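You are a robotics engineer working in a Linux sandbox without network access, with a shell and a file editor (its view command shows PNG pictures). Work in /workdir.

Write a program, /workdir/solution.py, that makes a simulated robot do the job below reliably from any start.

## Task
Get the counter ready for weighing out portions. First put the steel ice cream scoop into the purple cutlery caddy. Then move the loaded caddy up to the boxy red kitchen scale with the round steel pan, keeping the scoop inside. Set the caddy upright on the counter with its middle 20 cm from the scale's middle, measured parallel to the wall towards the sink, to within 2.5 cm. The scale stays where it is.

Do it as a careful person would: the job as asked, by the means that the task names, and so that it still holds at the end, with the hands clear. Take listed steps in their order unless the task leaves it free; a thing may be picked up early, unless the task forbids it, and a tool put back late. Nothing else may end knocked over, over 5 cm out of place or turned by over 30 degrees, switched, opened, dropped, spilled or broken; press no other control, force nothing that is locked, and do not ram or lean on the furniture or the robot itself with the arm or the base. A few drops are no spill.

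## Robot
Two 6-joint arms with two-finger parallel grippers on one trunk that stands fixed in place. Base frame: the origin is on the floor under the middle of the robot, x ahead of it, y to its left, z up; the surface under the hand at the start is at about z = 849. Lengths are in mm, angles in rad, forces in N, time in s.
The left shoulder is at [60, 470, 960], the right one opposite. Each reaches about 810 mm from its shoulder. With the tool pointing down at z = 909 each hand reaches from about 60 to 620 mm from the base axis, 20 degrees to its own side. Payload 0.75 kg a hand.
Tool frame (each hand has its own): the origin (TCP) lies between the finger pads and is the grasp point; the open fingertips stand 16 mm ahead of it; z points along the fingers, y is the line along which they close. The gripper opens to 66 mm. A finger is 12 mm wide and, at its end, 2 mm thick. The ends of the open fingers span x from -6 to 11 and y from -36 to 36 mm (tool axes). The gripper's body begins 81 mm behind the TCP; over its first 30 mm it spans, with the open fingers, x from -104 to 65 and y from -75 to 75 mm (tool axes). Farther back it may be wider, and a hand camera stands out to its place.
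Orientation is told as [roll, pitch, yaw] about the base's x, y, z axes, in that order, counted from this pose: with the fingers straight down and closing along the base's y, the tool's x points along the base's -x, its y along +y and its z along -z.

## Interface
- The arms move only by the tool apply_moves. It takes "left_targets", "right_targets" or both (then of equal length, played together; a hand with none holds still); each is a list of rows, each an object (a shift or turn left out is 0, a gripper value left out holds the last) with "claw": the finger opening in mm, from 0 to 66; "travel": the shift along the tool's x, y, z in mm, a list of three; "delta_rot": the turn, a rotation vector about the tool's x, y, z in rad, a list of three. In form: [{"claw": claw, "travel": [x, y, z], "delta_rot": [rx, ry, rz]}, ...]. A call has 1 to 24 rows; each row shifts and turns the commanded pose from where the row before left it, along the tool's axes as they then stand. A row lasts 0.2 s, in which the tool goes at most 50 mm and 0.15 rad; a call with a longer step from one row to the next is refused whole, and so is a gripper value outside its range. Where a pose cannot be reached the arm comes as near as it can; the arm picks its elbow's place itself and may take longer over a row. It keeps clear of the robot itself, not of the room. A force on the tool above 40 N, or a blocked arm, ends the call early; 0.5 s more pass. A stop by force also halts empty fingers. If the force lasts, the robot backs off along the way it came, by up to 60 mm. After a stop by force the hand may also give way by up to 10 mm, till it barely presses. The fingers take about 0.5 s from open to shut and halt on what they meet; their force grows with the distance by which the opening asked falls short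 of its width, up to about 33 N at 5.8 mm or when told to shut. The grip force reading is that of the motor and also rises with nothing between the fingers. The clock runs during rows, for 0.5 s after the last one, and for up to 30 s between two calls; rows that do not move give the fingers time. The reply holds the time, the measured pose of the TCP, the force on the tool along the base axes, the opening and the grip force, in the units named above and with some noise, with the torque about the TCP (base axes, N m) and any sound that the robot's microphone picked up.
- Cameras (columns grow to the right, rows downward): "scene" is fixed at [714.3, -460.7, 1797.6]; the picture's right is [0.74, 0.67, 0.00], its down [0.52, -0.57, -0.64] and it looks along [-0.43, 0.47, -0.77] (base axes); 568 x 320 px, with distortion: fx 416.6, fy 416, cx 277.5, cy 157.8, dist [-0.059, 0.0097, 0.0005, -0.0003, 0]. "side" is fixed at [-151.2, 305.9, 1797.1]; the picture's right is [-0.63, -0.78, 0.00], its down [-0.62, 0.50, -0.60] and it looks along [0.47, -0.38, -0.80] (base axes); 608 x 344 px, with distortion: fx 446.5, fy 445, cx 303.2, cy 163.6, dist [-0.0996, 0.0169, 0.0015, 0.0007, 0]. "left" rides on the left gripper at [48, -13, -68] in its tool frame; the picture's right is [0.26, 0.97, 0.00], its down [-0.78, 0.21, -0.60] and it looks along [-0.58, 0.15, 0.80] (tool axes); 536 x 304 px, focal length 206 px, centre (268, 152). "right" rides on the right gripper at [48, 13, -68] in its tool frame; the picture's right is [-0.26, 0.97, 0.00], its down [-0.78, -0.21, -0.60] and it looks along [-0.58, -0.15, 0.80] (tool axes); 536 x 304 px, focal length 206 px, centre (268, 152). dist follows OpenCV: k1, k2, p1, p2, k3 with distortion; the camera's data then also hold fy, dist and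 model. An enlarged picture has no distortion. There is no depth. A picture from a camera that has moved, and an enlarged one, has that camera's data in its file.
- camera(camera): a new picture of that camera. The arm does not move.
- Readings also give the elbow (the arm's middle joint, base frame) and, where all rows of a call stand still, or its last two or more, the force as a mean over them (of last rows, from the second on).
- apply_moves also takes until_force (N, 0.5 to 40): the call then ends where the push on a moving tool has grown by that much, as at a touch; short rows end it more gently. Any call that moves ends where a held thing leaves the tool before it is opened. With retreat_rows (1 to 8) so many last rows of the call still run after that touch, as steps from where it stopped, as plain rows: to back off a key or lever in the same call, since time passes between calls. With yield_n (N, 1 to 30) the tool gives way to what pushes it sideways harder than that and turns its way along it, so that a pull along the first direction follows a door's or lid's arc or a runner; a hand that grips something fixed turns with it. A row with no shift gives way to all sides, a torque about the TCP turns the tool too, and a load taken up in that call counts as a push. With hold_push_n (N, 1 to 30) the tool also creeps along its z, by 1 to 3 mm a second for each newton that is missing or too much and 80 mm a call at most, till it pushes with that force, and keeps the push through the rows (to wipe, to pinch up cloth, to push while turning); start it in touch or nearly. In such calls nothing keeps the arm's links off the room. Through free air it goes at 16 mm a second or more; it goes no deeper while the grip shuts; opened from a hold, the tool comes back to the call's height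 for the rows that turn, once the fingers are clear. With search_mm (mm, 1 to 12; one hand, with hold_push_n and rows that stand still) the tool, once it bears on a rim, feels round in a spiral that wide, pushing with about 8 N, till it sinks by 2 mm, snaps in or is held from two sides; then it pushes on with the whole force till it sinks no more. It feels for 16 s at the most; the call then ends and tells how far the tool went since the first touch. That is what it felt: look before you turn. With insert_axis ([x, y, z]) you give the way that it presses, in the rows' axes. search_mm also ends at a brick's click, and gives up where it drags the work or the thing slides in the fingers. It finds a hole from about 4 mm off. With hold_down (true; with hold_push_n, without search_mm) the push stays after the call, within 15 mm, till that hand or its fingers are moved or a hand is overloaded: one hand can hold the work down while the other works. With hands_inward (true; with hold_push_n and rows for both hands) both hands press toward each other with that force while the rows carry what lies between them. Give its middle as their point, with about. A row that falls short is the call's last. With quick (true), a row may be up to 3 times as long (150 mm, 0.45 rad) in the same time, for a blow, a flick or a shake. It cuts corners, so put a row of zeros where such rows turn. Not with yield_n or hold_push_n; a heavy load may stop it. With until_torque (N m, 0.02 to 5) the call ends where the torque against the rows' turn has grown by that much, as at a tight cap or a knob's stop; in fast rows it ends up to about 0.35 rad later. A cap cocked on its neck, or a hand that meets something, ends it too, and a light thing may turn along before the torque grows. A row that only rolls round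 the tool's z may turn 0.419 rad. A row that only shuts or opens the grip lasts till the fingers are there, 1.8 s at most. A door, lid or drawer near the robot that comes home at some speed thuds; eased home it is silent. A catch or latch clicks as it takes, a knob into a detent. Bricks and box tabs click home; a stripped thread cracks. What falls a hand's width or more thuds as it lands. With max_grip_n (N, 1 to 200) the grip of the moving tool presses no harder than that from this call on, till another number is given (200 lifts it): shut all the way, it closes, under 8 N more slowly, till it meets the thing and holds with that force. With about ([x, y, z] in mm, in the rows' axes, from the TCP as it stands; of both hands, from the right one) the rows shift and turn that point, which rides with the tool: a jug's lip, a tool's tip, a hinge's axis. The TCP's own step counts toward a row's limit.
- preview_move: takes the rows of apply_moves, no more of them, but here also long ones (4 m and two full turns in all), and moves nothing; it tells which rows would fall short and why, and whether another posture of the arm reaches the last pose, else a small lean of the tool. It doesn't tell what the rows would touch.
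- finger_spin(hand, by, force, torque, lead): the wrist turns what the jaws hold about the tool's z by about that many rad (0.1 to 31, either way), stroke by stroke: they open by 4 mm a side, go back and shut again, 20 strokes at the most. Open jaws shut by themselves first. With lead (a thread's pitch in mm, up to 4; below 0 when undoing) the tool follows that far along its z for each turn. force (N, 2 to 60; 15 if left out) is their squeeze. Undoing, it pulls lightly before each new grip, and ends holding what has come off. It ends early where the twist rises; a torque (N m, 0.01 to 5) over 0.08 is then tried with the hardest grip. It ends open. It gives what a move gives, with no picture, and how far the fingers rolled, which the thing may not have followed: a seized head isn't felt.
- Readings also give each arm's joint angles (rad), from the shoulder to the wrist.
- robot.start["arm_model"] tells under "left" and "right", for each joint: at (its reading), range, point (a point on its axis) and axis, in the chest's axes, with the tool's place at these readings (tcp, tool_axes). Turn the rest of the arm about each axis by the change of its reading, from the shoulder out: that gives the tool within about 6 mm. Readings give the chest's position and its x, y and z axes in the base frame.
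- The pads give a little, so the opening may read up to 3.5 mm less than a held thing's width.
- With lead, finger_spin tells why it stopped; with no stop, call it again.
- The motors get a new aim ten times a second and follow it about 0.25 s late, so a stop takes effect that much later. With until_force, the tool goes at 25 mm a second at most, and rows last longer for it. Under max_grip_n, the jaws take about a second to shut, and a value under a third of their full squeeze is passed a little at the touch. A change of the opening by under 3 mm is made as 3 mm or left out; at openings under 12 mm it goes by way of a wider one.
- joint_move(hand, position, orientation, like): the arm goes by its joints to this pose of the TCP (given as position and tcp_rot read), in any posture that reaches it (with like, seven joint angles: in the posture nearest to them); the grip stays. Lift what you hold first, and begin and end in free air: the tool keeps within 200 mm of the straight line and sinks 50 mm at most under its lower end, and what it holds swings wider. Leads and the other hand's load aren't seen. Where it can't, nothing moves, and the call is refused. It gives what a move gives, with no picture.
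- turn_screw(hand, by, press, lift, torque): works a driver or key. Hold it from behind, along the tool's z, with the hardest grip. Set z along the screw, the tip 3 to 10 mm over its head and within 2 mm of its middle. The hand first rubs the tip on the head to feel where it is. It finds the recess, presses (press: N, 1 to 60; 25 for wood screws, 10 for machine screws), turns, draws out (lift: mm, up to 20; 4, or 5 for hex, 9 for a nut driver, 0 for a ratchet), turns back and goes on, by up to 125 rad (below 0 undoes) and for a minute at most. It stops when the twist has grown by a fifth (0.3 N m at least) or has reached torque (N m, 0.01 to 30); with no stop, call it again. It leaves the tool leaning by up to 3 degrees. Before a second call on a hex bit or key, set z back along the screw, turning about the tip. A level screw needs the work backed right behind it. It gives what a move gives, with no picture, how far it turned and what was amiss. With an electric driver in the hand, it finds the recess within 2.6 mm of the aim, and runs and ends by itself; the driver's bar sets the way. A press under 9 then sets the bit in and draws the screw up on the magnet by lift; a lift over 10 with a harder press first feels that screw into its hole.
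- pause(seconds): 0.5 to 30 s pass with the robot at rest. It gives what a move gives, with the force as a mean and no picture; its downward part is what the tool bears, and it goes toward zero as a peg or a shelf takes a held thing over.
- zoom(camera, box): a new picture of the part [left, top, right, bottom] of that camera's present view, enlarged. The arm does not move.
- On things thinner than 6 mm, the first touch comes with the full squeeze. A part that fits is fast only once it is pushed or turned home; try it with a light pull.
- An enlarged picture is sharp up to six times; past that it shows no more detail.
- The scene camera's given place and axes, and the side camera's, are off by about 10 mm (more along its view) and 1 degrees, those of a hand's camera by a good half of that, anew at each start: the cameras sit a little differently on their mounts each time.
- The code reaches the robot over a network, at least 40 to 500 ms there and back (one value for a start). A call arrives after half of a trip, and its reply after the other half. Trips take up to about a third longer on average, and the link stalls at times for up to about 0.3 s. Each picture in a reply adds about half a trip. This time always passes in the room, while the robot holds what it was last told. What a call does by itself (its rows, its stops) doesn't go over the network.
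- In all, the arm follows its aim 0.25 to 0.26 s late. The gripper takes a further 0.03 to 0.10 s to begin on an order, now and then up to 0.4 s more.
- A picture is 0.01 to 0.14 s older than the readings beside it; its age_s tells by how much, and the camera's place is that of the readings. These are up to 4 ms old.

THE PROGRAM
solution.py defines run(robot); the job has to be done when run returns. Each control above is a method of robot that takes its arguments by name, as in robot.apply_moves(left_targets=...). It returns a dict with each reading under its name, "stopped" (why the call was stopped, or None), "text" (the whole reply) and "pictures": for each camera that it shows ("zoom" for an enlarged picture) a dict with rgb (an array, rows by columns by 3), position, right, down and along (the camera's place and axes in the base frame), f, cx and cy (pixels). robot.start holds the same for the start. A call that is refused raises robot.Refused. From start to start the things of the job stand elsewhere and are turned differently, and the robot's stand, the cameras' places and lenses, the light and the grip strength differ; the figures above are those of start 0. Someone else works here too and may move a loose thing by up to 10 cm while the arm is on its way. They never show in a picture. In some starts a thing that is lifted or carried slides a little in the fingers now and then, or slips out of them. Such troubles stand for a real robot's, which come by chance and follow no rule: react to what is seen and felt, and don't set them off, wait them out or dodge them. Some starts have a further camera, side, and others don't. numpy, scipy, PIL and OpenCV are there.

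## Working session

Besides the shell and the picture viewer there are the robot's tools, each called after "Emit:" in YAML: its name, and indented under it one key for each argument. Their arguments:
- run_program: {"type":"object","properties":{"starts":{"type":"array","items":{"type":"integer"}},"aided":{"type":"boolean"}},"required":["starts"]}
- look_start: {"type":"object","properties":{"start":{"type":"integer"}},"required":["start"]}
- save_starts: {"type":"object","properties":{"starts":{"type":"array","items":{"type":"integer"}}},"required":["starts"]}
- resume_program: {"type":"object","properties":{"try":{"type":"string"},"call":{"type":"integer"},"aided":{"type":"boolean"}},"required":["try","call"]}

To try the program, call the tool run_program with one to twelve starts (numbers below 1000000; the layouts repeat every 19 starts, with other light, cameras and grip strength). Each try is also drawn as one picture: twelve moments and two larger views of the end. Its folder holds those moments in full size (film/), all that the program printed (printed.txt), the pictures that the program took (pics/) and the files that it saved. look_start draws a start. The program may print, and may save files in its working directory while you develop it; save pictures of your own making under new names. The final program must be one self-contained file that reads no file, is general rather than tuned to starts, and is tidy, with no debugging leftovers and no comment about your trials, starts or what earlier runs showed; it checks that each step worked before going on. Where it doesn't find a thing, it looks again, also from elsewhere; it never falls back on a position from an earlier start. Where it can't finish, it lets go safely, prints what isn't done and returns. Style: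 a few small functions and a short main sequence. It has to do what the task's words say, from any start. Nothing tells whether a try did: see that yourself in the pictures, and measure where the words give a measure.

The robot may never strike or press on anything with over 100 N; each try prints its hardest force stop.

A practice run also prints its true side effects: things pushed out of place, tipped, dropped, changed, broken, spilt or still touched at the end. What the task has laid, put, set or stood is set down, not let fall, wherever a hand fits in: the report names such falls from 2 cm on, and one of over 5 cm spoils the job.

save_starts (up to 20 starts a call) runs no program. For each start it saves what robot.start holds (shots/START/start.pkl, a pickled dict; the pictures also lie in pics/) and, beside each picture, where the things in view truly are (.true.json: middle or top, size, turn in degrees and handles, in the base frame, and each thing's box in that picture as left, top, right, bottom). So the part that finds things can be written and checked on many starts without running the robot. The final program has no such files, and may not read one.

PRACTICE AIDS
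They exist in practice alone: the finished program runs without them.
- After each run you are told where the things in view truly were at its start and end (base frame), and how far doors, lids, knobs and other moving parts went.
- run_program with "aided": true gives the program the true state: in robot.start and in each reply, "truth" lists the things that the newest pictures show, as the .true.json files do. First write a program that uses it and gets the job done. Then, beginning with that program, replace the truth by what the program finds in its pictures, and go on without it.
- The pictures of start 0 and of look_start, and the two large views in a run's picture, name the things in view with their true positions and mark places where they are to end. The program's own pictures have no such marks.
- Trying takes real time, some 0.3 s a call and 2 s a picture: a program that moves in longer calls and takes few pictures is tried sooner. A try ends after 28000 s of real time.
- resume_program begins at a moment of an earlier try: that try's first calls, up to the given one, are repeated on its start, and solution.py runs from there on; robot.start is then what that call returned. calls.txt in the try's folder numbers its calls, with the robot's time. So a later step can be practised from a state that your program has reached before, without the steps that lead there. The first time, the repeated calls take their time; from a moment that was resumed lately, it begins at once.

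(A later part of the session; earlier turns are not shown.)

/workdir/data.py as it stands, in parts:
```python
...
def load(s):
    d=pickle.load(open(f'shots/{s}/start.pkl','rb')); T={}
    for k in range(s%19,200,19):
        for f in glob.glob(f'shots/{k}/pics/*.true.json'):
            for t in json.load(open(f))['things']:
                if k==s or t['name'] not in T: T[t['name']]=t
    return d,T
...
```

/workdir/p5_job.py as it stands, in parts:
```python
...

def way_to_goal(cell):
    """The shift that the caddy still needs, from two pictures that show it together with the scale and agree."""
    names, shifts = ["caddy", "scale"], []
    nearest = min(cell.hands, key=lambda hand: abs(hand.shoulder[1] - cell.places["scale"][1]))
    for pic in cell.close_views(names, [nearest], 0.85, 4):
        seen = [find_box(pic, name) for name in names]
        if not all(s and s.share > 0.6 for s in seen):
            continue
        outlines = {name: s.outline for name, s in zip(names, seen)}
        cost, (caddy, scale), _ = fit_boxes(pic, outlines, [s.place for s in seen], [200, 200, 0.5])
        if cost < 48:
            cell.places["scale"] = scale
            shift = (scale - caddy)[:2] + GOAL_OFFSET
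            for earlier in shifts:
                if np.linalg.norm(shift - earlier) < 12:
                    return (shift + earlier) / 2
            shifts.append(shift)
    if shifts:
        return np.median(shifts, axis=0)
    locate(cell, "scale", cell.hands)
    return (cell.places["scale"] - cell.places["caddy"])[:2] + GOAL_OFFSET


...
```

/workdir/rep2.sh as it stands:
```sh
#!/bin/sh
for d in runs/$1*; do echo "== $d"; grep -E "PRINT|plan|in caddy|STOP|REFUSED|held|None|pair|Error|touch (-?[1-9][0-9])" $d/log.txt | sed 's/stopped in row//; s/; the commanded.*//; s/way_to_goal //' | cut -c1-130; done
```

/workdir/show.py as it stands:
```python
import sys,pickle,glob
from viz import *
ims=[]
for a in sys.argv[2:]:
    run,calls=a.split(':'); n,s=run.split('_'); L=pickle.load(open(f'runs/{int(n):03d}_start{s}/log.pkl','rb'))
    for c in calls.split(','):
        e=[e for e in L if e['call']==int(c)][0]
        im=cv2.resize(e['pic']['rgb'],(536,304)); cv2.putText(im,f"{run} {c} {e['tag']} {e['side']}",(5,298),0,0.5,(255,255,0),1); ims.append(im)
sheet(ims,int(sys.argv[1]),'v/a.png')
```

Emit:
run_program:
  starts: [21,23,25,27,28,29,30,31,32,34]
  aided: true

```text
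start 21: the program ran to its end; ended at 320 s after 171 calls; force stops 0; side effects: none; picture: runs/017_start21/film.png
truly, at the start (base frame, mm): ice cream scoop middle [566.0, 213.0, 862.0], turned -79.0 degrees; purple cutlery caddy middle [555.0, -14.0, 915.0], turned 0.0 degrees; drainer cover middle [589.0, 528.0, 1071.0], turned to -0.0 degrees (shut 0.0, open 112.0); blue dish cloth middle [639.0, 518.0, 1112.0], its own corners [[509.0, 378.0, 1038.0], [795.0, 378.0, 1127.0], [795.0, 655.0, 1125.0], [510.0, 654.0, 1042.0]], 86% lying open
truly, at the end (base frame, mm): ice cream scoop middle [579.0, -383.0, 926.0], turned 128.0 degrees; purple cutlery caddy middle [571.0, -377.0, 915.0], turned -20.0 degrees; tiled counter top [590.0, -550.0, 850.0], turned 0.0 degrees; drainer cover middle [589.0, 528.0, 1071.0], turned to -0.0 degrees (shut 0.0, open 112.0); scale pan middle [572.0, -577.0, 1047.0], slid to -0.0 (shut -2.0, open 16.0); blue dish cloth middle [639.0, 518.0, 1112.0], its own corners [[509.0, 378.0, 1038.0], [795.0, 378.0, 1127.0], [795.0, 655.0, 1125.0], [510.0, 654.0, 1042.0]], 86% lying open; dial scale middle [572.0, -581.0, 934.0], turned 0.0 degrees
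truly, parts that move: drainer cover turns from 0 (shut) to 112 (open) degrees: -0 at the start, -0 to -0 on the way, -0 at the end; scale pan slides from -2 (shut) to 16 (open) mm: -0 at the start, -0 to -0 on the way, -0 at the end; hot water pot lid turns from 0 (shut) to 80 (open) degrees: -0 at the start, -0 to -0 on the way, -0 at the end; hot water pump plate slides from 0 (shut) to 22 (open) mm: -0 at the start, -0 to -0 on the way, -0 at the end; scale needle turns from 0 (shut) to 350 (open) degrees: 0 at the start, 0 to 0 on the way, 0 at the end

start 23: the program ran to its end; ended at 231 s after 163 calls; force stops 0; side effects: none; picture: runs/017_start23/film.png
truly, at the start (base frame, mm): ice cream scoop middle [619.0, 123.0, 862.0], turned 145.0 degrees; purple cutlery caddy middle [598.0, -142.0, 915.0], turned 0.0 degrees; drainer cover middle [639.0, 478.0, 1071.0], turned to -0.0 degrees (shut 0.0, open 112.0); scale pan middle [542.0, -442.0, 1047.0], slid to -0.0 (shut -2.0, open 16.0); blue dish cloth middle [689.0, 468.0, 1112.0], its own corners [[559.0, 328.0, 1038.0], [845.0, 328.0, 1127.0], [845.0, 605.0, 1125.0], [560.0, 604.0, 1042.0]], 86% lying open; dial scale middle [542.0, -446.0, 934.0], turned 0.0 degrees
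truly, at the end (base frame, mm): ice cream scoop middle [550.0, -233.0, 924.0], turned -21.0 degrees; purple cutlery caddy middle [550.0, -237.0, 915.0], turned 4.0 degrees; tiled counter top [640.0, -600.0, 850.0], turned 0.0 degrees; scale pan middle [542.0, -442.0, 1047.0], slid to -0.0 (shut -2.0, open 16.0); dial scale middle [542.0, -446.0, 934.0], turned 0.0 degrees; drainer cover middle [639.0, 478.0, 1071.0], turned to -0.0 degrees (shut 0.0, open 112.0)
truly, parts that move: drainer cover turns from 0 (shut) to 112 (open) degrees: -0 at the start, -0 to -0 on the way, -0 at the end; scale pan slides from -2 (shut) to 16 (open) mm: -0 at the start, -0 to -0 on the way, -0 at the end; scale needle turns from 0 (shut) to 350 (open) degrees: 0 at the start, 0 to 0 on the way, 0 at the end

start 25: the program ran to its end; ended at 291 s after 185 calls; force stops 0; side effects: none; picture: runs/017_start25/film.png
truly, at the start (base frame, mm): ice cream scoop middle [413.0, 169.0, 862.0], turned 83.0 degrees; purple cutlery caddy middle [552.0, 62.0, 915.0], turned 0.0 degrees; tiled counter top [590.0, -550.0, 850.0], turned 0.0 degrees; scale pan middle [471.0, -333.0, 1047.0], slid to -0.0 (shut -2.0, open 16.0); dial scale middle [471.0, -337.0, 934.0], turned 0.0 degrees
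truly, at the end (base frame, mm): ice cream scoop middle [479.0, -136.0, 924.0], turned -47.0 degrees; purple cutlery caddy middle [478.0, -138.0, 915.0], turned -18.0 degrees; tiled counter top [590.0, -550.0, 850.0], turned 0.0 degrees; scale pan middle [471.0, -333.0, 1047.0], slid to -0.0 (shut -2.0, open 16.0); dial scale middle [471.0, -337.0, 934.0], turned 0.0 degrees; drainer cover middle [589.0, 528.0, 1071.0], turned to -0.0 degrees (shut 0.0, open 112.0); blue dish cloth middle [639.0, 518.0, 1112.0], its own corners [[509.0, 378.0, 1038.0], [795.0, 378.0, 1127.0], [795.0, 655.0, 1125.0], [510.0, 654.0, 1042.0]], 86% lying open
truly, parts that move: scale pan slides from -2 (shut) to 16 (open) mm: -0 at the start, -0 to -0 on the way, -0 at the end; drainer cover turns from 0 (shut) to 112 (open) degrees: -0 at the start, -0 to -0 on the way, -0 at the end; scale needle turns from 0 (shut) to 350 (open) degrees: 0 at the start, 0 to 0 on the way, 0 at the end

start 27: the program ran to its end; ended at 269 s after 171 calls; force stops 0; side effects: none; picture: runs/017_start27/film.png
truly, at the start (base frame, mm): ice cream scoop middle [575.0, 197.0, 862.0], turned -117.0 degrees; purple cutlery caddy middle [551.0, -187.0, 915.0], turned 0.0 degrees; drainer cover middle [639.0, 528.0, 1071.0], turned to -0.0 degrees (shut 0.0, open 112.0); blue dish cloth middle [689.0, 518.0, 1112.0], its own corners [[559.0, 378.0, 1038.0], [845.0, 378.0, 1127.0], [845.0, 655.0, 1125.0], [560.0, 654.0, 1042.0]], 86% lying open; scale pan middle [572.0, -486.0, 1047.0], slid to -0.0 (shut -2.0, open 16.0)
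truly, at the end (base frame, mm): ice cream scoop middle [573.0, -274.0, 927.0], turned -20.0 degrees; purple cutlery caddy middle [574.0, -284.0, 915.0], turned 0.0 degrees; scale pan middle [572.0, -486.0, 1047.0], slid to -0.0 (shut -2.0, open 16.0); dial scale middle [572.0, -490.0, 934.0], turned 0.0 degrees; drainer cover middle [639.0, 528.0, 1071.0], turned to -0.0 degrees (shut 0.0, open 112.0)
truly, parts that move: drainer cover turns from 0 (shut) to 112 (open) degrees: -0 at the start, -0 to -0 on the way, -0 at the end; scale pan slides from -2 (shut) to 16 (open) mm: -0 at the start, -0 to -0 on the way, -0 at the end

start 28: the program ran to its end; ended at 213 s after 134 calls; force stops 0; side effects: none; picture: runs/017_start28/film.png
truly, at the start (base frame, mm): ice cream scoop middle [399.0, 144.0, 862.0], turned -11.0 degrees; purple cutlery caddy middle [309.0, -53.0, 915.0], turned 0.0 degrees; drainer cover middle [539.0, 528.0, 1071.0], turned to -0.0 degrees (shut 0.0, open 112.0); blue dish cloth middle [589.0, 518.0, 1112.0], its own corners [[459.0, 378.0, 1038.0], [745.0, 378.0, 1127.0], [745.0, 655.0, 1125.0], [460.0, 654.0, 1042.0]], 86% lying open; scale pan middle [491.0, -520.0, 1047.0], slid to -0.0 (shut -2.0, open 16.0); covered dish drainer middle [638.0, 528.0, 990.0], turned 0.0 degrees; dial scale middle [491.0, -524.0, 934.0], turned 0.0 degrees
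truly, at the end (base frame, mm): ice cream scoop middle [494.0, -323.0, 923.0], turned 150.0 degrees; purple cutlery caddy middle [494.0, -321.0, 915.0], turned 0.0 degrees; scale pan middle [491.0, -520.0, 1047.0], slid to -0.0 (shut -2.0, open 16.0); drainer cover middle [539.0, 528.0, 1071.0], turned to -0.0 degrees (shut 0.0, open 112.0); blue dish cloth middle [589.0, 518.0, 1112.0], its own corners [[459.0, 378.0, 1038.0], [745.0, 378.0, 1127.0], [745.0, 655.0, 1125.0], [460.0, 654.0, 1042.0]], 86% lying open; dial scale middle [491.0, -524.0, 934.0], turned 0.0 degrees
truly, parts that move: drainer cover turns from 0 (shut) to 112 (open) degrees: -0 at the start, -0 to -0 on the way, -0 at the end; scale pan slides from -2 (shut) to 16 (open) mm: -0 at the start, -0 to -0 on the way, -0 at the end; scale needle turns from 0 (shut) to 350 (open) degrees: 0 at the start, 0 to 0 on the way, 0 at the end

start 29: the program ran to its end; ended at 607 s after 408 calls; force stops 0; side effects: none; picture: runs/017_start29/film.png
truly, at the start (base frame, mm): ice cream scoop middle [539.0, 79.0, 862.0], turned -179.0 degrees; purple cutlery caddy middle [348.0, -92.0, 915.0], turned 0.0 degrees; drainer cover middle [539.0, 478.0, 1071.0], turned to -0.0 degrees (shut 0.0, open 112.0); blue dish cloth middle [589.0, 468.0, 1112.0], its own corners [[459.0, 328.0, 1038.0], [745.0, 328.0, 1127.0], [745.0, 605.0, 1125.0], [460.0, 604.0, 1042.0]], 86% lying open; scale pan middle [536.0, -508.0, 1047.0], slid to -0.0 (shut -2.0, open 16.0); covered dish drainer middle [638.0, 478.0, 990.0], turned 0.0 degrees
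truly, at the end (base frame, mm): ice cream scoop middle [533.0, -296.0, 923.0], turned -152.0 degrees; purple cutlery caddy middle [531.0, -296.0, 915.0], turned -1.0 degrees; drainer cover middle [539.0, 478.0, 1071.0], turned to -0.0 degrees (shut 0.0, open 112.0); scale pan middle [536.0, -508.0, 1047.0], slid to -0.0 (shut -2.0, open 16.0); blue dish cloth middle [589.0, 468.0, 1112.0], its own corners [[459.0, 328.0, 1038.0], [745.0, 328.0, 1127.0], [745.0, 605.0, 1125.0], [460.0, 604.0, 1042.0]], 86% lying open; dial scale middle [536.0, -512.0, 934.0], turned 0.0 degrees
truly, parts that move: drainer cover turns from 0 (shut) to 112 (open) degrees: -0 at the start, -0 to -0 on the way, -0 at the end; scale pan slides from -2 (shut) to 16 (open) mm: -0 at the start, -0 to -0 on the way, -0 at the end; scale needle turns from 0 (shut) to 350 (open) degrees: 0 at the start, 0 to 0 on the way, 0 at the end

start 30: the program ran to its end; ended at 236 s after 148 calls; force stops 0; side effects: none; picture: runs/017_start30/film.png
truly, at the start (base frame, mm): ice cream scoop middle [497.0, 236.0, 862.0], turned -39.0 degrees; purple cutlery caddy middle [419.0, -120.0, 915.0], turned 0.0 degrees; tiled counter top [590.0, -550.0, 850.0], turned 0.0 degrees; drainer cover middle [589.0, 528.0, 1071.0], turned to -0.0 degrees (shut 0.0, open 112.0); blue dish cloth middle [639.0, 518.0, 1112.0], its own corners [[509.0, 378.0, 1038.0], [795.0, 378.0, 1127.0], [795.0, 655.0, 1125.0], [510.0, 654.0, 1042.0]], 86% lying open
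truly, at the end (base frame, mm): ice cream scoop middle [642.0, -147.0, 923.0], turned -43.0 degrees; purple cutlery caddy middle [641.0, -150.0, 915.0], turned -16.0 degrees; tiled counter top [590.0, -550.0, 850.0], turned 0.0 degrees; drainer cover middle [589.0, 528.0, 1071.0], turned to -0.0 degrees (shut 0.0, open 112.0); scale pan middle [639.0, -350.0, 1047.0], slid to -0.0 (shut -2.0, open 16.0); blue dish cloth middle [639.0, 518.0, 1112.0], its own corners [[509.0, 378.0, 1038.0], [795.0, 378.0, 1127.0], [795.0, 655.0, 1125.0], [510.0, 654.0, 1042.0]], 86% lying open
truly, parts that move: drainer cover turns from 0 (shut) to 112 (open) degrees: -0 at the start, -0 to -0 on the way, -0 at the end; scale pan slides from -2 (shut) to 16 (open) mm: -0 at the start, -0 to -0 on the way, -0 at the end

start 31: the program ran to its end; ended at 329 s after 224 calls; force stops 0; side effects: none; picture: runs/017_start31/film.png
truly, at the start (base frame, mm): ice cream scoop middle [552.0, 139.0, 862.0], turned -43.0 degrees; purple cutlery caddy middle [432.0, -76.0, 915.0], turned 0.0 degrees; tiled counter top [640.0, -550.0, 850.0], turned 0.0 degrees
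truly, at the end (base frame, mm): ice cream scoop middle [540.0, -310.0, 924.0], turned -159.0 degrees; purple cutlery caddy middle [539.0, -318.0, 915.0], turned -1.0 degrees; tiled counter top [640.0, -550.0, 850.0], turned 0.0 degrees; scale pan middle [533.0, -511.0, 1047.0], slid to -0.0 (shut -2.0, open 16.0); dial scale middle [533.0, -515.0, 934.0], turned 0.0 degrees; drainer cover middle [639.0, 528.0, 1071.0], turned to -0.0 degrees (shut 0.0, open 112.0)
truly, parts that move: scale pan slides from -2 (shut) to 16 (open) mm: -0 at the start, -0 to -0 on the way, -0 at the end; drainer cover turns from 0 (shut) to 112 (open) degrees: -0 at the start, -0 to -0 on the way, -0 at the end; scale needle turns from 0 (shut) to 350 (open) degrees: 0 at the start, 0 to 0 on the way, 0 at the end

start 32: the program ran to its end; ended at 292 s after 194 calls; force stops 0; side effects: none; picture: runs/017_start32/film.png
truly, at the start (base frame, mm): ice cream scoop middle [519.0, 23.0, 862.0], turned 130.0 degrees; purple cutlery caddy middle [416.0, -155.0, 915.0], turned 0.0 degrees; drainer cover middle [589.0, 528.0, 1071.0], turned to -0.0 degrees (shut 0.0, open 112.0); blue dish cloth middle [639.0, 518.0, 1112.0], its own corners [[509.0, 378.0, 1038.0], [795.0, 378.0, 1127.0], [795.0, 655.0, 1125.0], [510.0, 654.0, 1042.0]], 86% lying open; scale pan middle [558.0, -399.0, 1047.0], slid to -0.0 (shut -2.0, open 16.0); dial scale middle [558.0, -403.0, 934.0], turned 0.0 degrees
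truly, at the end (base frame, mm): ice cream scoop middle [571.0, -190.0, 926.0], turned -89.0 degrees; purple cutlery caddy middle [560.0, -197.0, 915.0], turned -71.0 degrees; tiled counter top [590.0, -550.0, 850.0], turned 0.0 degrees; scale pan middle [558.0, -399.0, 1047.0], slid to -0.0 (shut -2.0, open 16.0); drainer cover middle [589.0, 528.0, 1071.0], turned to -0.0 degrees (shut 0.0, open 112.0); dial scale middle [558.0, -403.0, 934.0], turned 0.0 degrees; blue dish cloth middle [639.0, 518.0, 1112.0], its own corners [[509.0, 378.0, 1038.0], [795.0, 378.0, 1127.0], [795.0, 655.0, 1125.0], [510.0, 654.0, 1042.0]], 86% lying open
truly, parts that move: drainer cover turns from 0 (shut) to 112 (open) degrees: -0 at the start, -0 to -0 on the way, -0 at the end; scale pan slides from -2 (shut) to 16 (open) mm: -0 at the start, -0 to -0 on the way, -0 at the end; hot water pot lid turns from 0 (shut) to 80 (open) degrees: -0 at the start, -0 to -0 on the way, -0 at the end; hot water pump plate slides from 0 (shut) to 22 (open) mm: -0 at the start, -0 to -0 on the way, -0 at the end; scale needle turns from 0 (shut) to 350 (open) degrees: 0 at the start, 0 to 0 on the way, 0 at the end

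start 34: the program ran to its end; ended at 556 s after 291 calls; force stops 1, the hardest at 40 N; side effects: none; picture: runs/017_start34/film.png
truly, at the start (base frame, mm): ice cream scoop middle [596.0, 120.0, 862.0], turned 125.0 degrees; purple cutlery caddy middle [464.0, -151.0, 915.0], turned 0.0 degrees; tiled counter top [590.0, -550.0, 850.0], turned 0.0 degrees; drainer cover middle [589.0, 528.0, 1071.0], turned to -0.0 degrees (shut 0.0, open 112.0); blue dish cloth middle [639.0, 518.0, 1112.0], its own corners [[509.0, 378.0, 1038.0], [795.0, 378.0, 1127.0], [795.0, 655.0, 1125.0], [510.0, 654.0, 1042.0]], 86% lying open; scale pan middle [455.0, -543.0, 1047.0], slid to -0.0 (shut -2.0, open 16.0)
truly, at the end (base frame, mm): ice cream scoop middle [463.0, -337.0, 924.0], turned -159.0 degrees; purple cutlery caddy middle [462.0, -344.0, 915.0], turned -2.0 degrees; tiled counter top [590.0, -550.0, 850.0], turned 0.0 degrees; scale pan middle [455.0, -543.0, 1047.0], slid to -0.0 (shut -2.0, open 16.0); dial scale middle [455.0, -547.0, 934.0], turned 0.0 degrees; drainer cover middle [589.0, 528.0, 1071.0], turned to -0.0 degrees (shut 0.0, open 112.0); blue dish cloth middle [639.0, 518.0, 1112.0], its own corners [[509.0, 378.0, 1038.0], [795.0, 378.0, 1127.0], [795.0, 655.0, 1125.0], [510.0, 654.0, 1042.0]], 86% lying open
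truly, parts that move: drainer cover turns from 0 (shut) to 112 (open) degrees: -0 at the start, -0 to -0 on the way, -0 at the end; scale pan slides from -2 (shut) to 16 (open) mm: -0 at the start, -0 to -0 on the way, -0 at the end
```

```bash
cd /workdir && for s in 29 34 32; do echo "== $s"; cat runs/017_start$s/log.txt | grep -E "PRINT|plan|in caddy|STOP|REFUSED|held|None|pair|Error|claw 0|survey" | sed 's/stopped in row//; s/; the commanded.*//; s/way_to_goal //' | cut -c1-170; done; grep -h "survey edge" runs/017*/log.txt | cut -c1-150; grep PRINT runs/017*/log.txt | cut -c1-150
```

```text
== 29
7 survey edge 258.0 ('caddy',('e',[-8,0,-1])) ('cloth',('e',[4,-1,0])) ('scale',('e',[-10,-23,-2]))
plan left [-20,0,6] [-0.64,0,-0.77] x [1,0,-1] [[328,-0.2],[178.7,1]]
33 pick_scoop l claw 0 w25.0 [559,84,869] lag-6 S[539,81,862] y-178 t0 C[348,-92,915] y0 t0
37 STOP  7 (left hand): the held thing left the tool
37 PRINT Trying again:  7 (left hand): the held thing left the tool
38 let_go l claw 0 w0.0 [509,52,1002] lag0 S[551,39,862] y158 t1 C[348,-92,915] y0 t0
plan left [-20,0,6] [-0.64,0,-0.77] x [1,0,-1] [[328,0.2],[178.9,-1]]
66 pick_scoop l claw 0 w25.9 [573,37,867] lag-7 S[552,42,862] y160 t3 C[348,-92,915] y0 t0
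plan left [-62,0,6] [0.5,0,-0.87] x [-1,0,0] None
104 pick_scoop l claw 0 w25.9 [312,236,869] lag1 S[325,177,863] y-78 t3 C[348,-92,915] y0 t0
105 STOP  6 (left hand): the held thing left the tool
105 PRINT Trying again:  6 (left hand): the held thing left the tool
106 let_go l claw 0 w0.0 [309,240,924] lag0 S[311,185,862] y-74 t1 C[348,-92,915] y0 t0
plan left [15,0,3] [-0.64,0,-0.77] x [-1,0,1] [[328,-0.2],[178,1]]
123 PRINT Trying again: the scoop no longer lies where it was seen
193 PRINT Trying again: the scoop wasn't found
205 in caddy False  
270 PRINT Trying again: the scoop wasn't found
282 in caddy False  
plan left [-62,0,6] [0.5,0,-0.87] x [-1,0,0] None
291 PRINT Trying again: the scoop no longer lies where it was seen
plan left [-62,0,9] [0.34,-0.16,-0.93] x [-1,0,0] None
321 pick_scoop l claw 0 w26.7 [285,244,872] lag1 S[306,183,862] y-70 t3 C[348,-92,915] y0 t0
328 aim_scoop left held 0.59 swing 3 ('bowl-caddy',[11,-11])
333 aim_scoop left held 0.60 swing 2 ('bowl-caddy',[-10,-8])
355 in caddy True [51,33,993] ('herr',[-5,3,7],'S[355,-90,925] y-149 t67 C[350,-91,915] y0 t0')
361 right pair [177,-207] c25 ('true',[186,-217])
plan right [-66,0,957] [-0,-0.17,-0.98] x [0,-1,0]  [177,-207,0]
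377 move_caddy r claw 0 w2.3 [292,-96,957] lag-16 S[351,-91,923] y-151 t70 C[349,-91,915] y-1 t0
400 in caddy True [54,31,983] ('herr',[-3,0,1],'S[533,-296,923] y-152 t70 C[531,-296,915] y-1 t0')
403 right pair [5,-12] c23 ('true',[5,-12])
406 right pair [5,-11] c23 ('true',[5,-12])
408 PRINT Done.
== 34
11 survey edge 308.0 ('cloth',('e',[2,-2,0])) ('caddy',('e',[-9,-3,-1])) ('scale',('e',[-194,-296,29]))
plan left [-20,0,6] [-0.64,0,-0.77] x [1,0,-1] [[438,0.5],[121,0.9]]
36 pick_scoop l claw 0 w22.5 [604,118,865] lag-6 S[596,120,862] y125 t2 C[464,-151,915] y0 t0
37 STOP  6 (left hand): the held thing left the tool
37 PRINT Trying again:  6 (left hand): the held thing left the tool
38 let_go l claw 0 w0.0 [600,119,905] lag0 S[590,116,862] y122 t0 C[464,-151,915] y0 t0
plan left [-20,0,6] [-0.64,0,-0.77] x [1,0,-1] [[438,0.5],[121.4,0.9]]
66 pick_scoop l claw 0 w24.2 [601,106,864] lag-4 S[590,115,862] y122 t1 C[464,-151,915] y0 t0
67 STOP  6 (left hand): the held thing left the tool
67 PRINT Trying again:  6 (left hand): the held thing left the tool
68 let_go l claw 0 w0.0 [595,108,902] lag0 S[586,112,862] y122 t1 C[464,-151,915] y0 t0
plan left [-20,0,6] [-0.64,0,-0.77] x [1,0,-1] [[378,0.2],[150,1]]
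93 pick_scoop l claw 0 w23.9 [593,102,865] lag-5 S[583,111,862] y120 t1 C[464,-151,915] y0 t0
94 STOP  6 (left hand): the held thing left the tool
94 PRINT Trying again:  6 (left hand): the held thing left the tool
95 let_go l claw 0 w0.0 [589,105,903] lag0 S[579,109,862] y121 t1 C[464,-151,915] y0 t0
plan left [-20,0,6] [-0.64,0,-0.77] x [1,0,-1] [[438,0.5],[121.1,0.9]]
121 pick_scoop l claw 0 w23.7 [581,98,864] lag-4 S[573,105,862] y118 t6 C[464,-151,915] y0 t0
plan right [-62,0,6] [0.5,0,-0.87] x [-1,0,0] None
plan right [-62,0,6] [0.5,0,-0.87] x [-1,0,0] None
162 pick_scoop r claw 0 w26.0 [402,66,869] lag-3 S[433,111,862] y55 t1 C[464,-151,915] y0 t0
163 STOP  6 (right hand): the held thing left the tool
163 PRINT Trying again:  6 (right hand): the held thing left the tool
164 let_go r claw 0 w0.0 [400,60,900] lag0 S[431,102,862] y56 t13 C[464,-151,915] y0 t0
plan right [-62,0,10] [0.5,-0.15,-0.85] x [-1,0,0] None
plan right [-62,0,10] [0.5,-0.15,-0.85] x [-1,0,0] None
193 pick_scoop r claw 0 w26.7 [396,52,872] lag-4 S[431,102,862] y56 t14 C[464,-151,915] y0 t0
200 aim_scoop right held 0.62 swing 1 ('bowl-caddy',[-10,0])
206 aim_scoop right held 0.65 swing 2 ('bowl-caddy',[1,5])
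227 in caddy True [71,28,1000] ('herr',[-2,-3,-2],'S[487,-133,932] y-161 t59 C[467,-150,915] y0 t0')
230 right scale None
239 right pair [-7,-193] c19 ('true',[-12,-193])
plan right [-20,44,957] [0.34,0,-0.94] x [1,0,0]  [-7,-193,0]
252 move_caddy r claw 0 w2.1 [451,-110,960] lag-2 S[469,-144,924] y-159 t49 C[467,-153,915] y0 t0
267 STOP  2 (right hand): the force on the tool passed its limit at 40 N (the reading [-0.2,-0.2,-0.5] [-5.3,-3.4,-2.6]
267 PRINT Trying again:  2 (right hand): the force on the tool passed its limit at 40 N (the readings are from after the stop)
283 in caddy True [54,31,983] ('herr',[-4,4,-2],'S[463,-337,924] y-159 t48 C[462,-344,915] y-2 t0')
286 right pair [-5,2] c19 ('true',[-7,1])
289 right pair [-4,1] c20 ('true',[-7,1])
291 PRINT Done.
== 32
11 survey edge 316.0 ('caddy',('e',[5,-5,0])) ('cloth',('e',[12,8,-1])) ('scale',('e',[5,-1,1]))
plan left [-20,0,6] [-0.64,0,-0.77] x [1,0,-1] [[446,0.5],[143.1,0.9]]
47 pick_scoop l claw 0 w26.6 [524,-10,868] lag-6 S[514,19,862] y127 t11 C[416,-155,915] y0 t0
plan right [-62,0,6] [0.64,0,-0.77] x [-1,0,-1] None
plan right [-62,0,6] [0.64,0,-0.77] x [-1,0,-1] None
82 PRINT Trying again: the scoop no longer lies where it was seen
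plan right [-62,0,6] [0.64,0,-0.77] x [-1,0,-1] None
plan left [-62,0,10] [0.5,-0.15,-0.85] x [-1,0,0] None
110 pick_scoop l claw 0 w26.9 [433,104,876] lag-4 S[458,150,862] y60 t1 C[416,-155,915] y0 t0
120 aim_scoop left held 0.54 swing 2 ('bowl-caddy',[9,6])
125 aim_scoop left held 0.59 swing 2 ('bowl-caddy',[-5,4])
146 in caddy True [-72,31,1013] ('herr',[-9,-2,21],'S[406,-141,928] y-17 t56 C[414,-155,915] y0 t0')
149 right pair [145,-43] c14 ('true',[144,-44])
152 right pair [141,-42] c27 ('true',[144,-44])
plan right [0,-44,957] [-0,0,-1] x [1,0,0]  [143,-43,-70]
163 move_caddy r claw 0 w2.2 [414,-198,958] lag-3 S[409,-140,926] y-19 t55 C[414,-154,915] y0 t0
186 in caddy True [60,-37,983] ('herr',[6,8,-6],'S[571,-190,926] y-89 t54 C[560,-197,915] y-71 t0')
189 right pair [1,-3] c26 ('true',[-2,-2])
192 right pair [1,-3] c30 ('true',[-2,-2])
194 PRINT Done.
11 survey edge 310.0 ('caddy',('e',[-7,3,1])) ('cloth',('e',[6,10,0])) ('scale',('e',[-10,3,0]))
11 survey edge 370.0 ('caddy',('e',[-4,-2,0])) ('cloth',('e',[16,14,0])) ('scale',('e',[5,3,0]))
11 survey edge 320.0 ('caddy',('e',[-7,-7,0])) ('cloth',('e',[2,-6,-1])) ('scale',('e',[8,3,3]))
11 survey edge 360.0 ('caddy',('e',[1,0,0])) ('scale',('e',[-1,4,0])) ('cloth',('e',[6,5,0]))
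11 survey edge 268.0 ('caddy',('e',[5,-11,0])) ('cloth',('e',[10,3,-1])) ('scale',('e',[1,-1,-2]))
7 survey edge 258.0 ('caddy',('e',[-8,0,-1])) ('cloth',('e',[4,-1,0])) ('scale',('e',[-10,-23,-2]))
11 survey edge 320.0 ('caddy',('e',[9,-7,0])) ('scale',('e',[9,-5,0])) ('cloth',('e',[12,15,-1]))
11 survey edge 358.0 ('caddy',('e',[-5,-5,0])) ('cloth',('e',[4,9,-1])) ('scale',('e',[-7,-8,-1]))
11 survey edge 316.0 ('caddy',('e',[5,-5,0])) ('cloth',('e',[12,8,-1])) ('scale',('e',[5,-1,1]))
11 survey edge 308.0 ('cloth',('e',[2,-2,0])) ('caddy',('e',[-9,-3,-1])) ('scale',('e',[-194,-296,29]))
runs/017_start21/log.txt:36 PRINT Trying again: the fingers didn't close on the scoop's handle
runs/017_start21/log.txt:171 PRINT Done.
runs/017_start23/log.txt:163 PRINT Done.
runs/017_start25/log.txt:185 PRINT Done.
runs/017_start27/log.txt:29 PRINT Trying again: the scoop no longer lies where it was seen
runs/017_start27/log.txt:171 PRINT Done.
runs/017_start28/log.txt:134 PRINT Done.
runs/017_start29/log.txt:37 PRINT Trying again: stopped in row 7 (left hand): the held thing left the tool; the commanded pose is now the measured one
runs/017_start29/log.txt:105 PRINT Trying again: stopped in row 6 (left hand): the held thing left the tool; the commanded pose is now the measured on
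runs/017_start29/log.txt:123 PRINT Trying again: the scoop no longer lies where it was seen
runs/017_start29/log.txt:193 PRINT Trying again: the scoop wasn't found
runs/017_start29/log.txt:270 PRINT Trying again: the scoop wasn't found
runs/017_start29/log.txt:291 PRINT Trying again: the scoop no longer lies where it was seen
runs/017_start29/log.txt:408 PRINT Done.
runs/017_start30/log.txt:148 PRINT Done.
runs/017_start31/log.txt:40 PRINT Trying again: stopped in row 6 (left hand): the held thing left the tool; the commanded pose is now the measured one
runs/017_start31/log.txt:69 PRINT Trying again: stopped in row 6 (left hand): the held thing left the tool; the commanded pose is now the measured one
runs/017_start31/log.txt:101 PRINT Trying again: stopped in row 7 (left hand): the held thing left the tool; the commanded pose is now the measured on
runs/017_start31/log.txt:224 PRINT Done.
runs/017_start32/log.txt:82 PRINT Trying again: the scoop no longer lies where it was seen
runs/017_start32/log.txt:194 PRINT Done.
runs/017_start34/log.txt:37 PRINT Trying again: stopped in row 6 (left hand): the held thing left the tool; the commanded pose is now the measured one
runs/017_start34/log.txt:67 PRINT Trying again: stopped in row 6 (left hand): the held thing left the tool; the commanded pose is now the measured one
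runs/017_start34/log.txt:94 PRINT Trying again: stopped in row 6 (left hand): the held thing left the tool; the commanded pose is now the measured one
runs/017_start34/log.txt:163 PRINT Trying again: stopped in row 6 (right hand): the held thing left the tool; the commanded pose is now the measured o
runs/017_start34/log.txt:267 PRINT Trying again: stopped in row 2 (right hand): the force on the tool passed its limit at 40 N (the readings are from 
runs/017_start34/log.txt:291 PRINT Done.
```

```bash
cd /workdir && sed -n '/^106 /,/^321 /p' runs/017_start29/log.txt | cut -c1-140 | head -70; echo; head -12 runs/017_start34/log.txt | cut -c1-140;  sed -n '/^227 /,/^283 /p' runs/017_start34/log.txt | cut -c1-200; sed -n '262,270p' runs/017_start34/calls.txt | cut -c1-250
```

```text
106 let_go l claw 0 w0.0 [309,240,924] lag0 S[311,185,862] y-74 t1 C[348,-92,915] y0 t0
114 look caddy right caddy (('e',[-1,0,0]),'sh0.98 c6')
119 look scoop left scoop 0.65 ('e',[105,98,-110])
plan left [15,0,3] [-0.64,0,-0.77] x [-1,0,1] [[328,-0.2],[178,1]]
123 pick_scoop left scoop 0.32 ('e',[102,96,-113])
123 PRINT Trying again: the scoop no longer lies where it was seen
128 look caddy right caddy (('e',[-2,0,0]),'sh0.98 c5')
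133 look scoop left scoop 0.50 ('e',[21,170,-14])
136 over scoop left scoop 0.33 ('e',[7,-7,-10])
137 over scoop right scoop 0.35 ('e',[-8,-16,170])
138 over scoop scene scoop 0.54 ('e',[-17,173,-16])
141 look scoop left scoop 0.42 ('e',[-23,61,-176])
144 over scoop side scoop 0.51 ('e',[-35,-568,164])
147 look scoop right scoop 0.41 ('e',[-43,-600,-16])
152 over scoop left scoop 0.20 ('e',[385,14,-106])
157 over scoop right scoop 0.21 ('e',[382,-505,-106])
162 over scoop left scoop 0.36 ('e',[253,53,-160])
167 over scoop right scoop 0.26 ('e',[421,-625,80])
172 over scoop left scoop 0.35 ('e',[-11,2,-4])
177 over scoop right scoop 0.28 ('e',[367,-502,74])
182 over scoop left scoop 0.39 ('e',[343,53,74])
185 look scoop left scoop 0.49 ('e',[223,89,-110])
190 over scoop right scoop 0.42 ('e',[283,107,74])
193 look scoop right scoop 0.46 ('e',[281,115,74])
193 PRINT Trying again: the scoop wasn't found
196 look caddy right caddy (('e',[-2,0,0]),'sh0.98 c6')
196 look caddy right caddy (('e',[-2,0,0]),'sh0.98 c6')
196 look caddy right handle 0.01 [312,-45,1013]
199 scoop_is_in_caddy right caddy (('e',[10,-6,0]),'sh0.98 c10')
199 scoop_is_in_caddy right handle 0.12 [427,-98,1022]
202 scoop_is_in_caddy right caddy (('e',[3,-5,0]),'sh0.98 c6')
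202 scoop_is_in_caddy right handle 0.00 [296,-139,1022]
205 scoop_is_in_caddy right caddy (('e',[8,-13,0]),'sh0.98 c6')
205 scoop_is_in_caddy right handle 0.01 [423,-152,1002]
205 in caddy False  
210 look scoop left scoop 0.48 ('e',[21,170,-14])
213 over scoop left scoop 0.33 ('e',[4,-10,-4])
214 over scoop right scoop 0.37 ('e',[-5,-19,176])
215 over scoop scene scoop 0.54 ('e',[-17,194,-16])
218 look scoop left scoop 0.42 ('e',[-27,64,-176])
221 over scoop side scoop 0.50 ('e',[-35,-571,-16])
224 look scoop right scoop 0.40 ('e',[-43,-559,164])
229 over scoop left scoop 0.16 ('e',[400,5,74])
234 over scoop right scoop 0.21 ('e',[424,-505,74])
239 over scoop left scoop 0.27 ('e',[148,194,-16])
244 over scoop right scoop 0.32 ('e',[418,-685,146])
249 over scoop left scoop 0.36 ('e',[-11,-1,-4])
254 over scoop right scoop 0.27 ('e',[382,-502,-106])
259 over scoop left scoop 0.39 ('e',[361,50,74])
262 look scoop left scoop 0.39 ('e',[283,92,-114])
267 over scoop right scoop 0.45 ('e',[292,110,74])
270 look scoop right scoop 0.47 ('e',[274,108,70])
270 PRINT Trying again: the scoop wasn't found
273 look caddy right caddy (('e',[-1,1,0]),'sh0.98 c7')
273 look caddy right caddy (('e',[-1,1,0]),'sh0.98 c7')
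273 look caddy right handle 0.00 [292,-69,1022]
276 scoop_is_in_caddy right caddy (('e',[11,-4,0]),'sh0.98 c11')
276 scoop_is_in_caddy right handle 0.10 [428,-96,1022]
279 scoop_is_in_caddy right caddy (('e',[4,-6,0]),'sh0.98 c6')
279 scoop_is_in_caddy right handle 0.00 [296,-140,1022]
282 scoop_is_in_caddy right caddy (('e',[8,-12,0]),'sh0.98 c6')
282 scoop_is_in_caddy right handle 0.04 [424,-151,1015]
282 in caddy False  
287 look scoop left scoop 0.50 ('e',[21,170,-14])
plan left [-62,0,6] [0.5,0,-0.87] x [-1,0,0] None
291 pick_scoop left scoop 0.16 ('e',[10,159,-17])
291 PRINT Trying again: the scoop no longer lies where it was seen
296 look caddy right caddy (('e',[-1,0,0]),'sh0.98 c5')
301 look scoop left scoop 0.41 ('e',[-17,40,2])
304 over scoop left scoop 0.41 ('e',[-5,-13,2])

11 survey edge 308.0 ('cloth',('e',[2,-2,0])) ('caddy',('e',[-9,-3,-1])) ('scale',('e',[-194,-296,29]))
16 look scale right scale (('e',[295,381,1]),'sh4487.00 c22')
19 look caddy right caddy (('e',[-10,2,0]),'sh0.98 c7')
22 over scoop left scoop 0.73 ('e',[-9,4,1])
25 look scoop left scoop 0.75 ('e',[-9,12,1])
plan left [-20,0,6] [-0.64,0,-0.77] x [1,0,-1] [[438,0.5],[121,0.9]]
29 pick_scoop left scoop 0.74 ('e',[-2,12,1])
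31 pick_scoop l claw 56 w55.9 [604,121,912] lag-10 S[596,120,862] y125 t0 C[464,-151,915] y0 t0
35 pick_scoop touch -3
36 pick_scoop l claw 0 w22.5 [604,118,865] lag-6 S[596,120,862] y125 t2 C[464,-151,915] y0 t0
37 STOP stopped in row 6 (left hand): the held thing left the tool; the commanded pose is now the  [-13.9,7.1,-2.2] [-1.3,-0.1,-2.9]
37 PRINT Trying again: stopped in row 6 (left hand): the held thing left the tool; the commanded pose is now the measured one
227 scoop_is_in_caddy right caddy (('e',[-10,1,0]),'sh0.96 c8')
227 scoop_is_in_caddy right handle 0.82 [528,-121,1000]
227 in caddy True [71,28,1000] ('herr',[-2,-3,-2],'S[487,-133,932] y-161 t59 C[467,-150,915] y0 t0')
230 way_to_goal right scale None
239 way_to_goal right pair [-7,-193] c19 ('true',[-12,-193])
plan right [-20,44,957] [0.34,0,-0.94] x [1,0,0]  [-7,-193,0]
243 move_caddy right caddy (('e',[3,-3,0]),'sh0.31 c6')
244 move_caddy r claw 44 w43.9 [427,-104,1014] lag-8 S[487,-133,932] y-161 t59 C[467,-150,915] y0 t0
252 move_caddy r claw 0 w2.1 [451,-110,960] lag-2 S[469,-144,924] y-159 t49 C[467,-153,915] y0 t0
267 STOP stopped in row 2 (right hand): the force on the tool passed its limit at 40 N (the reading [-0.2,-0.2,-0.5] [-5.3,-3.4,-2.6]
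267 PRINT Trying again: stopped in row 2 (right hand): the force on the tool passed its limit at 40 N (the readings are from after the stop); the commanded pose is now the measured one
271 let_go touch 20
272 let_go r claw 36 w36.1 [446,-301,981] lag3 S[463,-337,924] y-159 t48 C[462,-344,915] y-2 t0
280 look caddy right caddy (('e',[-5,3,0]),'sh0.98 c7')
280 look caddy right caddy (('e',[-5,3,0]),'sh0.98 c7')
280 look caddy right handle 1.03 [512,-312,983]
283 scoop_is_in_caddy right caddy (('e',[-7,4,0]),'sh0.97 c7')
262 504.7 s apply_moves
263 506.1 s apply_moves
264 507.4 s apply_moves
265 508.8 s apply_moves
266 510.2 s apply_moves
267 511.7 s apply_moves
268 513.0 s apply_moves
269 514.4 s apply_moves
270 516.5 s apply_moves
```

```bash
cd /workdir && python - <<'E'
import pickle
for s in (34,):
    L=pickle.load(open(f'runs/017_start{s}/log.pkl','rb')); print([(e['call'],e['side']) for e in L[:8]])
E
python show.py 3 17_29:119,133,136,137,141,172,301,304,138; cp v/a.png v/b.png; python show.py 3 17_34:5,6,7,8,11,16
```

```text
[(5, 'left'), (6, 'right'), (7, 'scene'), (8, 'side'), (11, 'left'), (16, 'right'), (19, 'right'), (22, 'left')]
```

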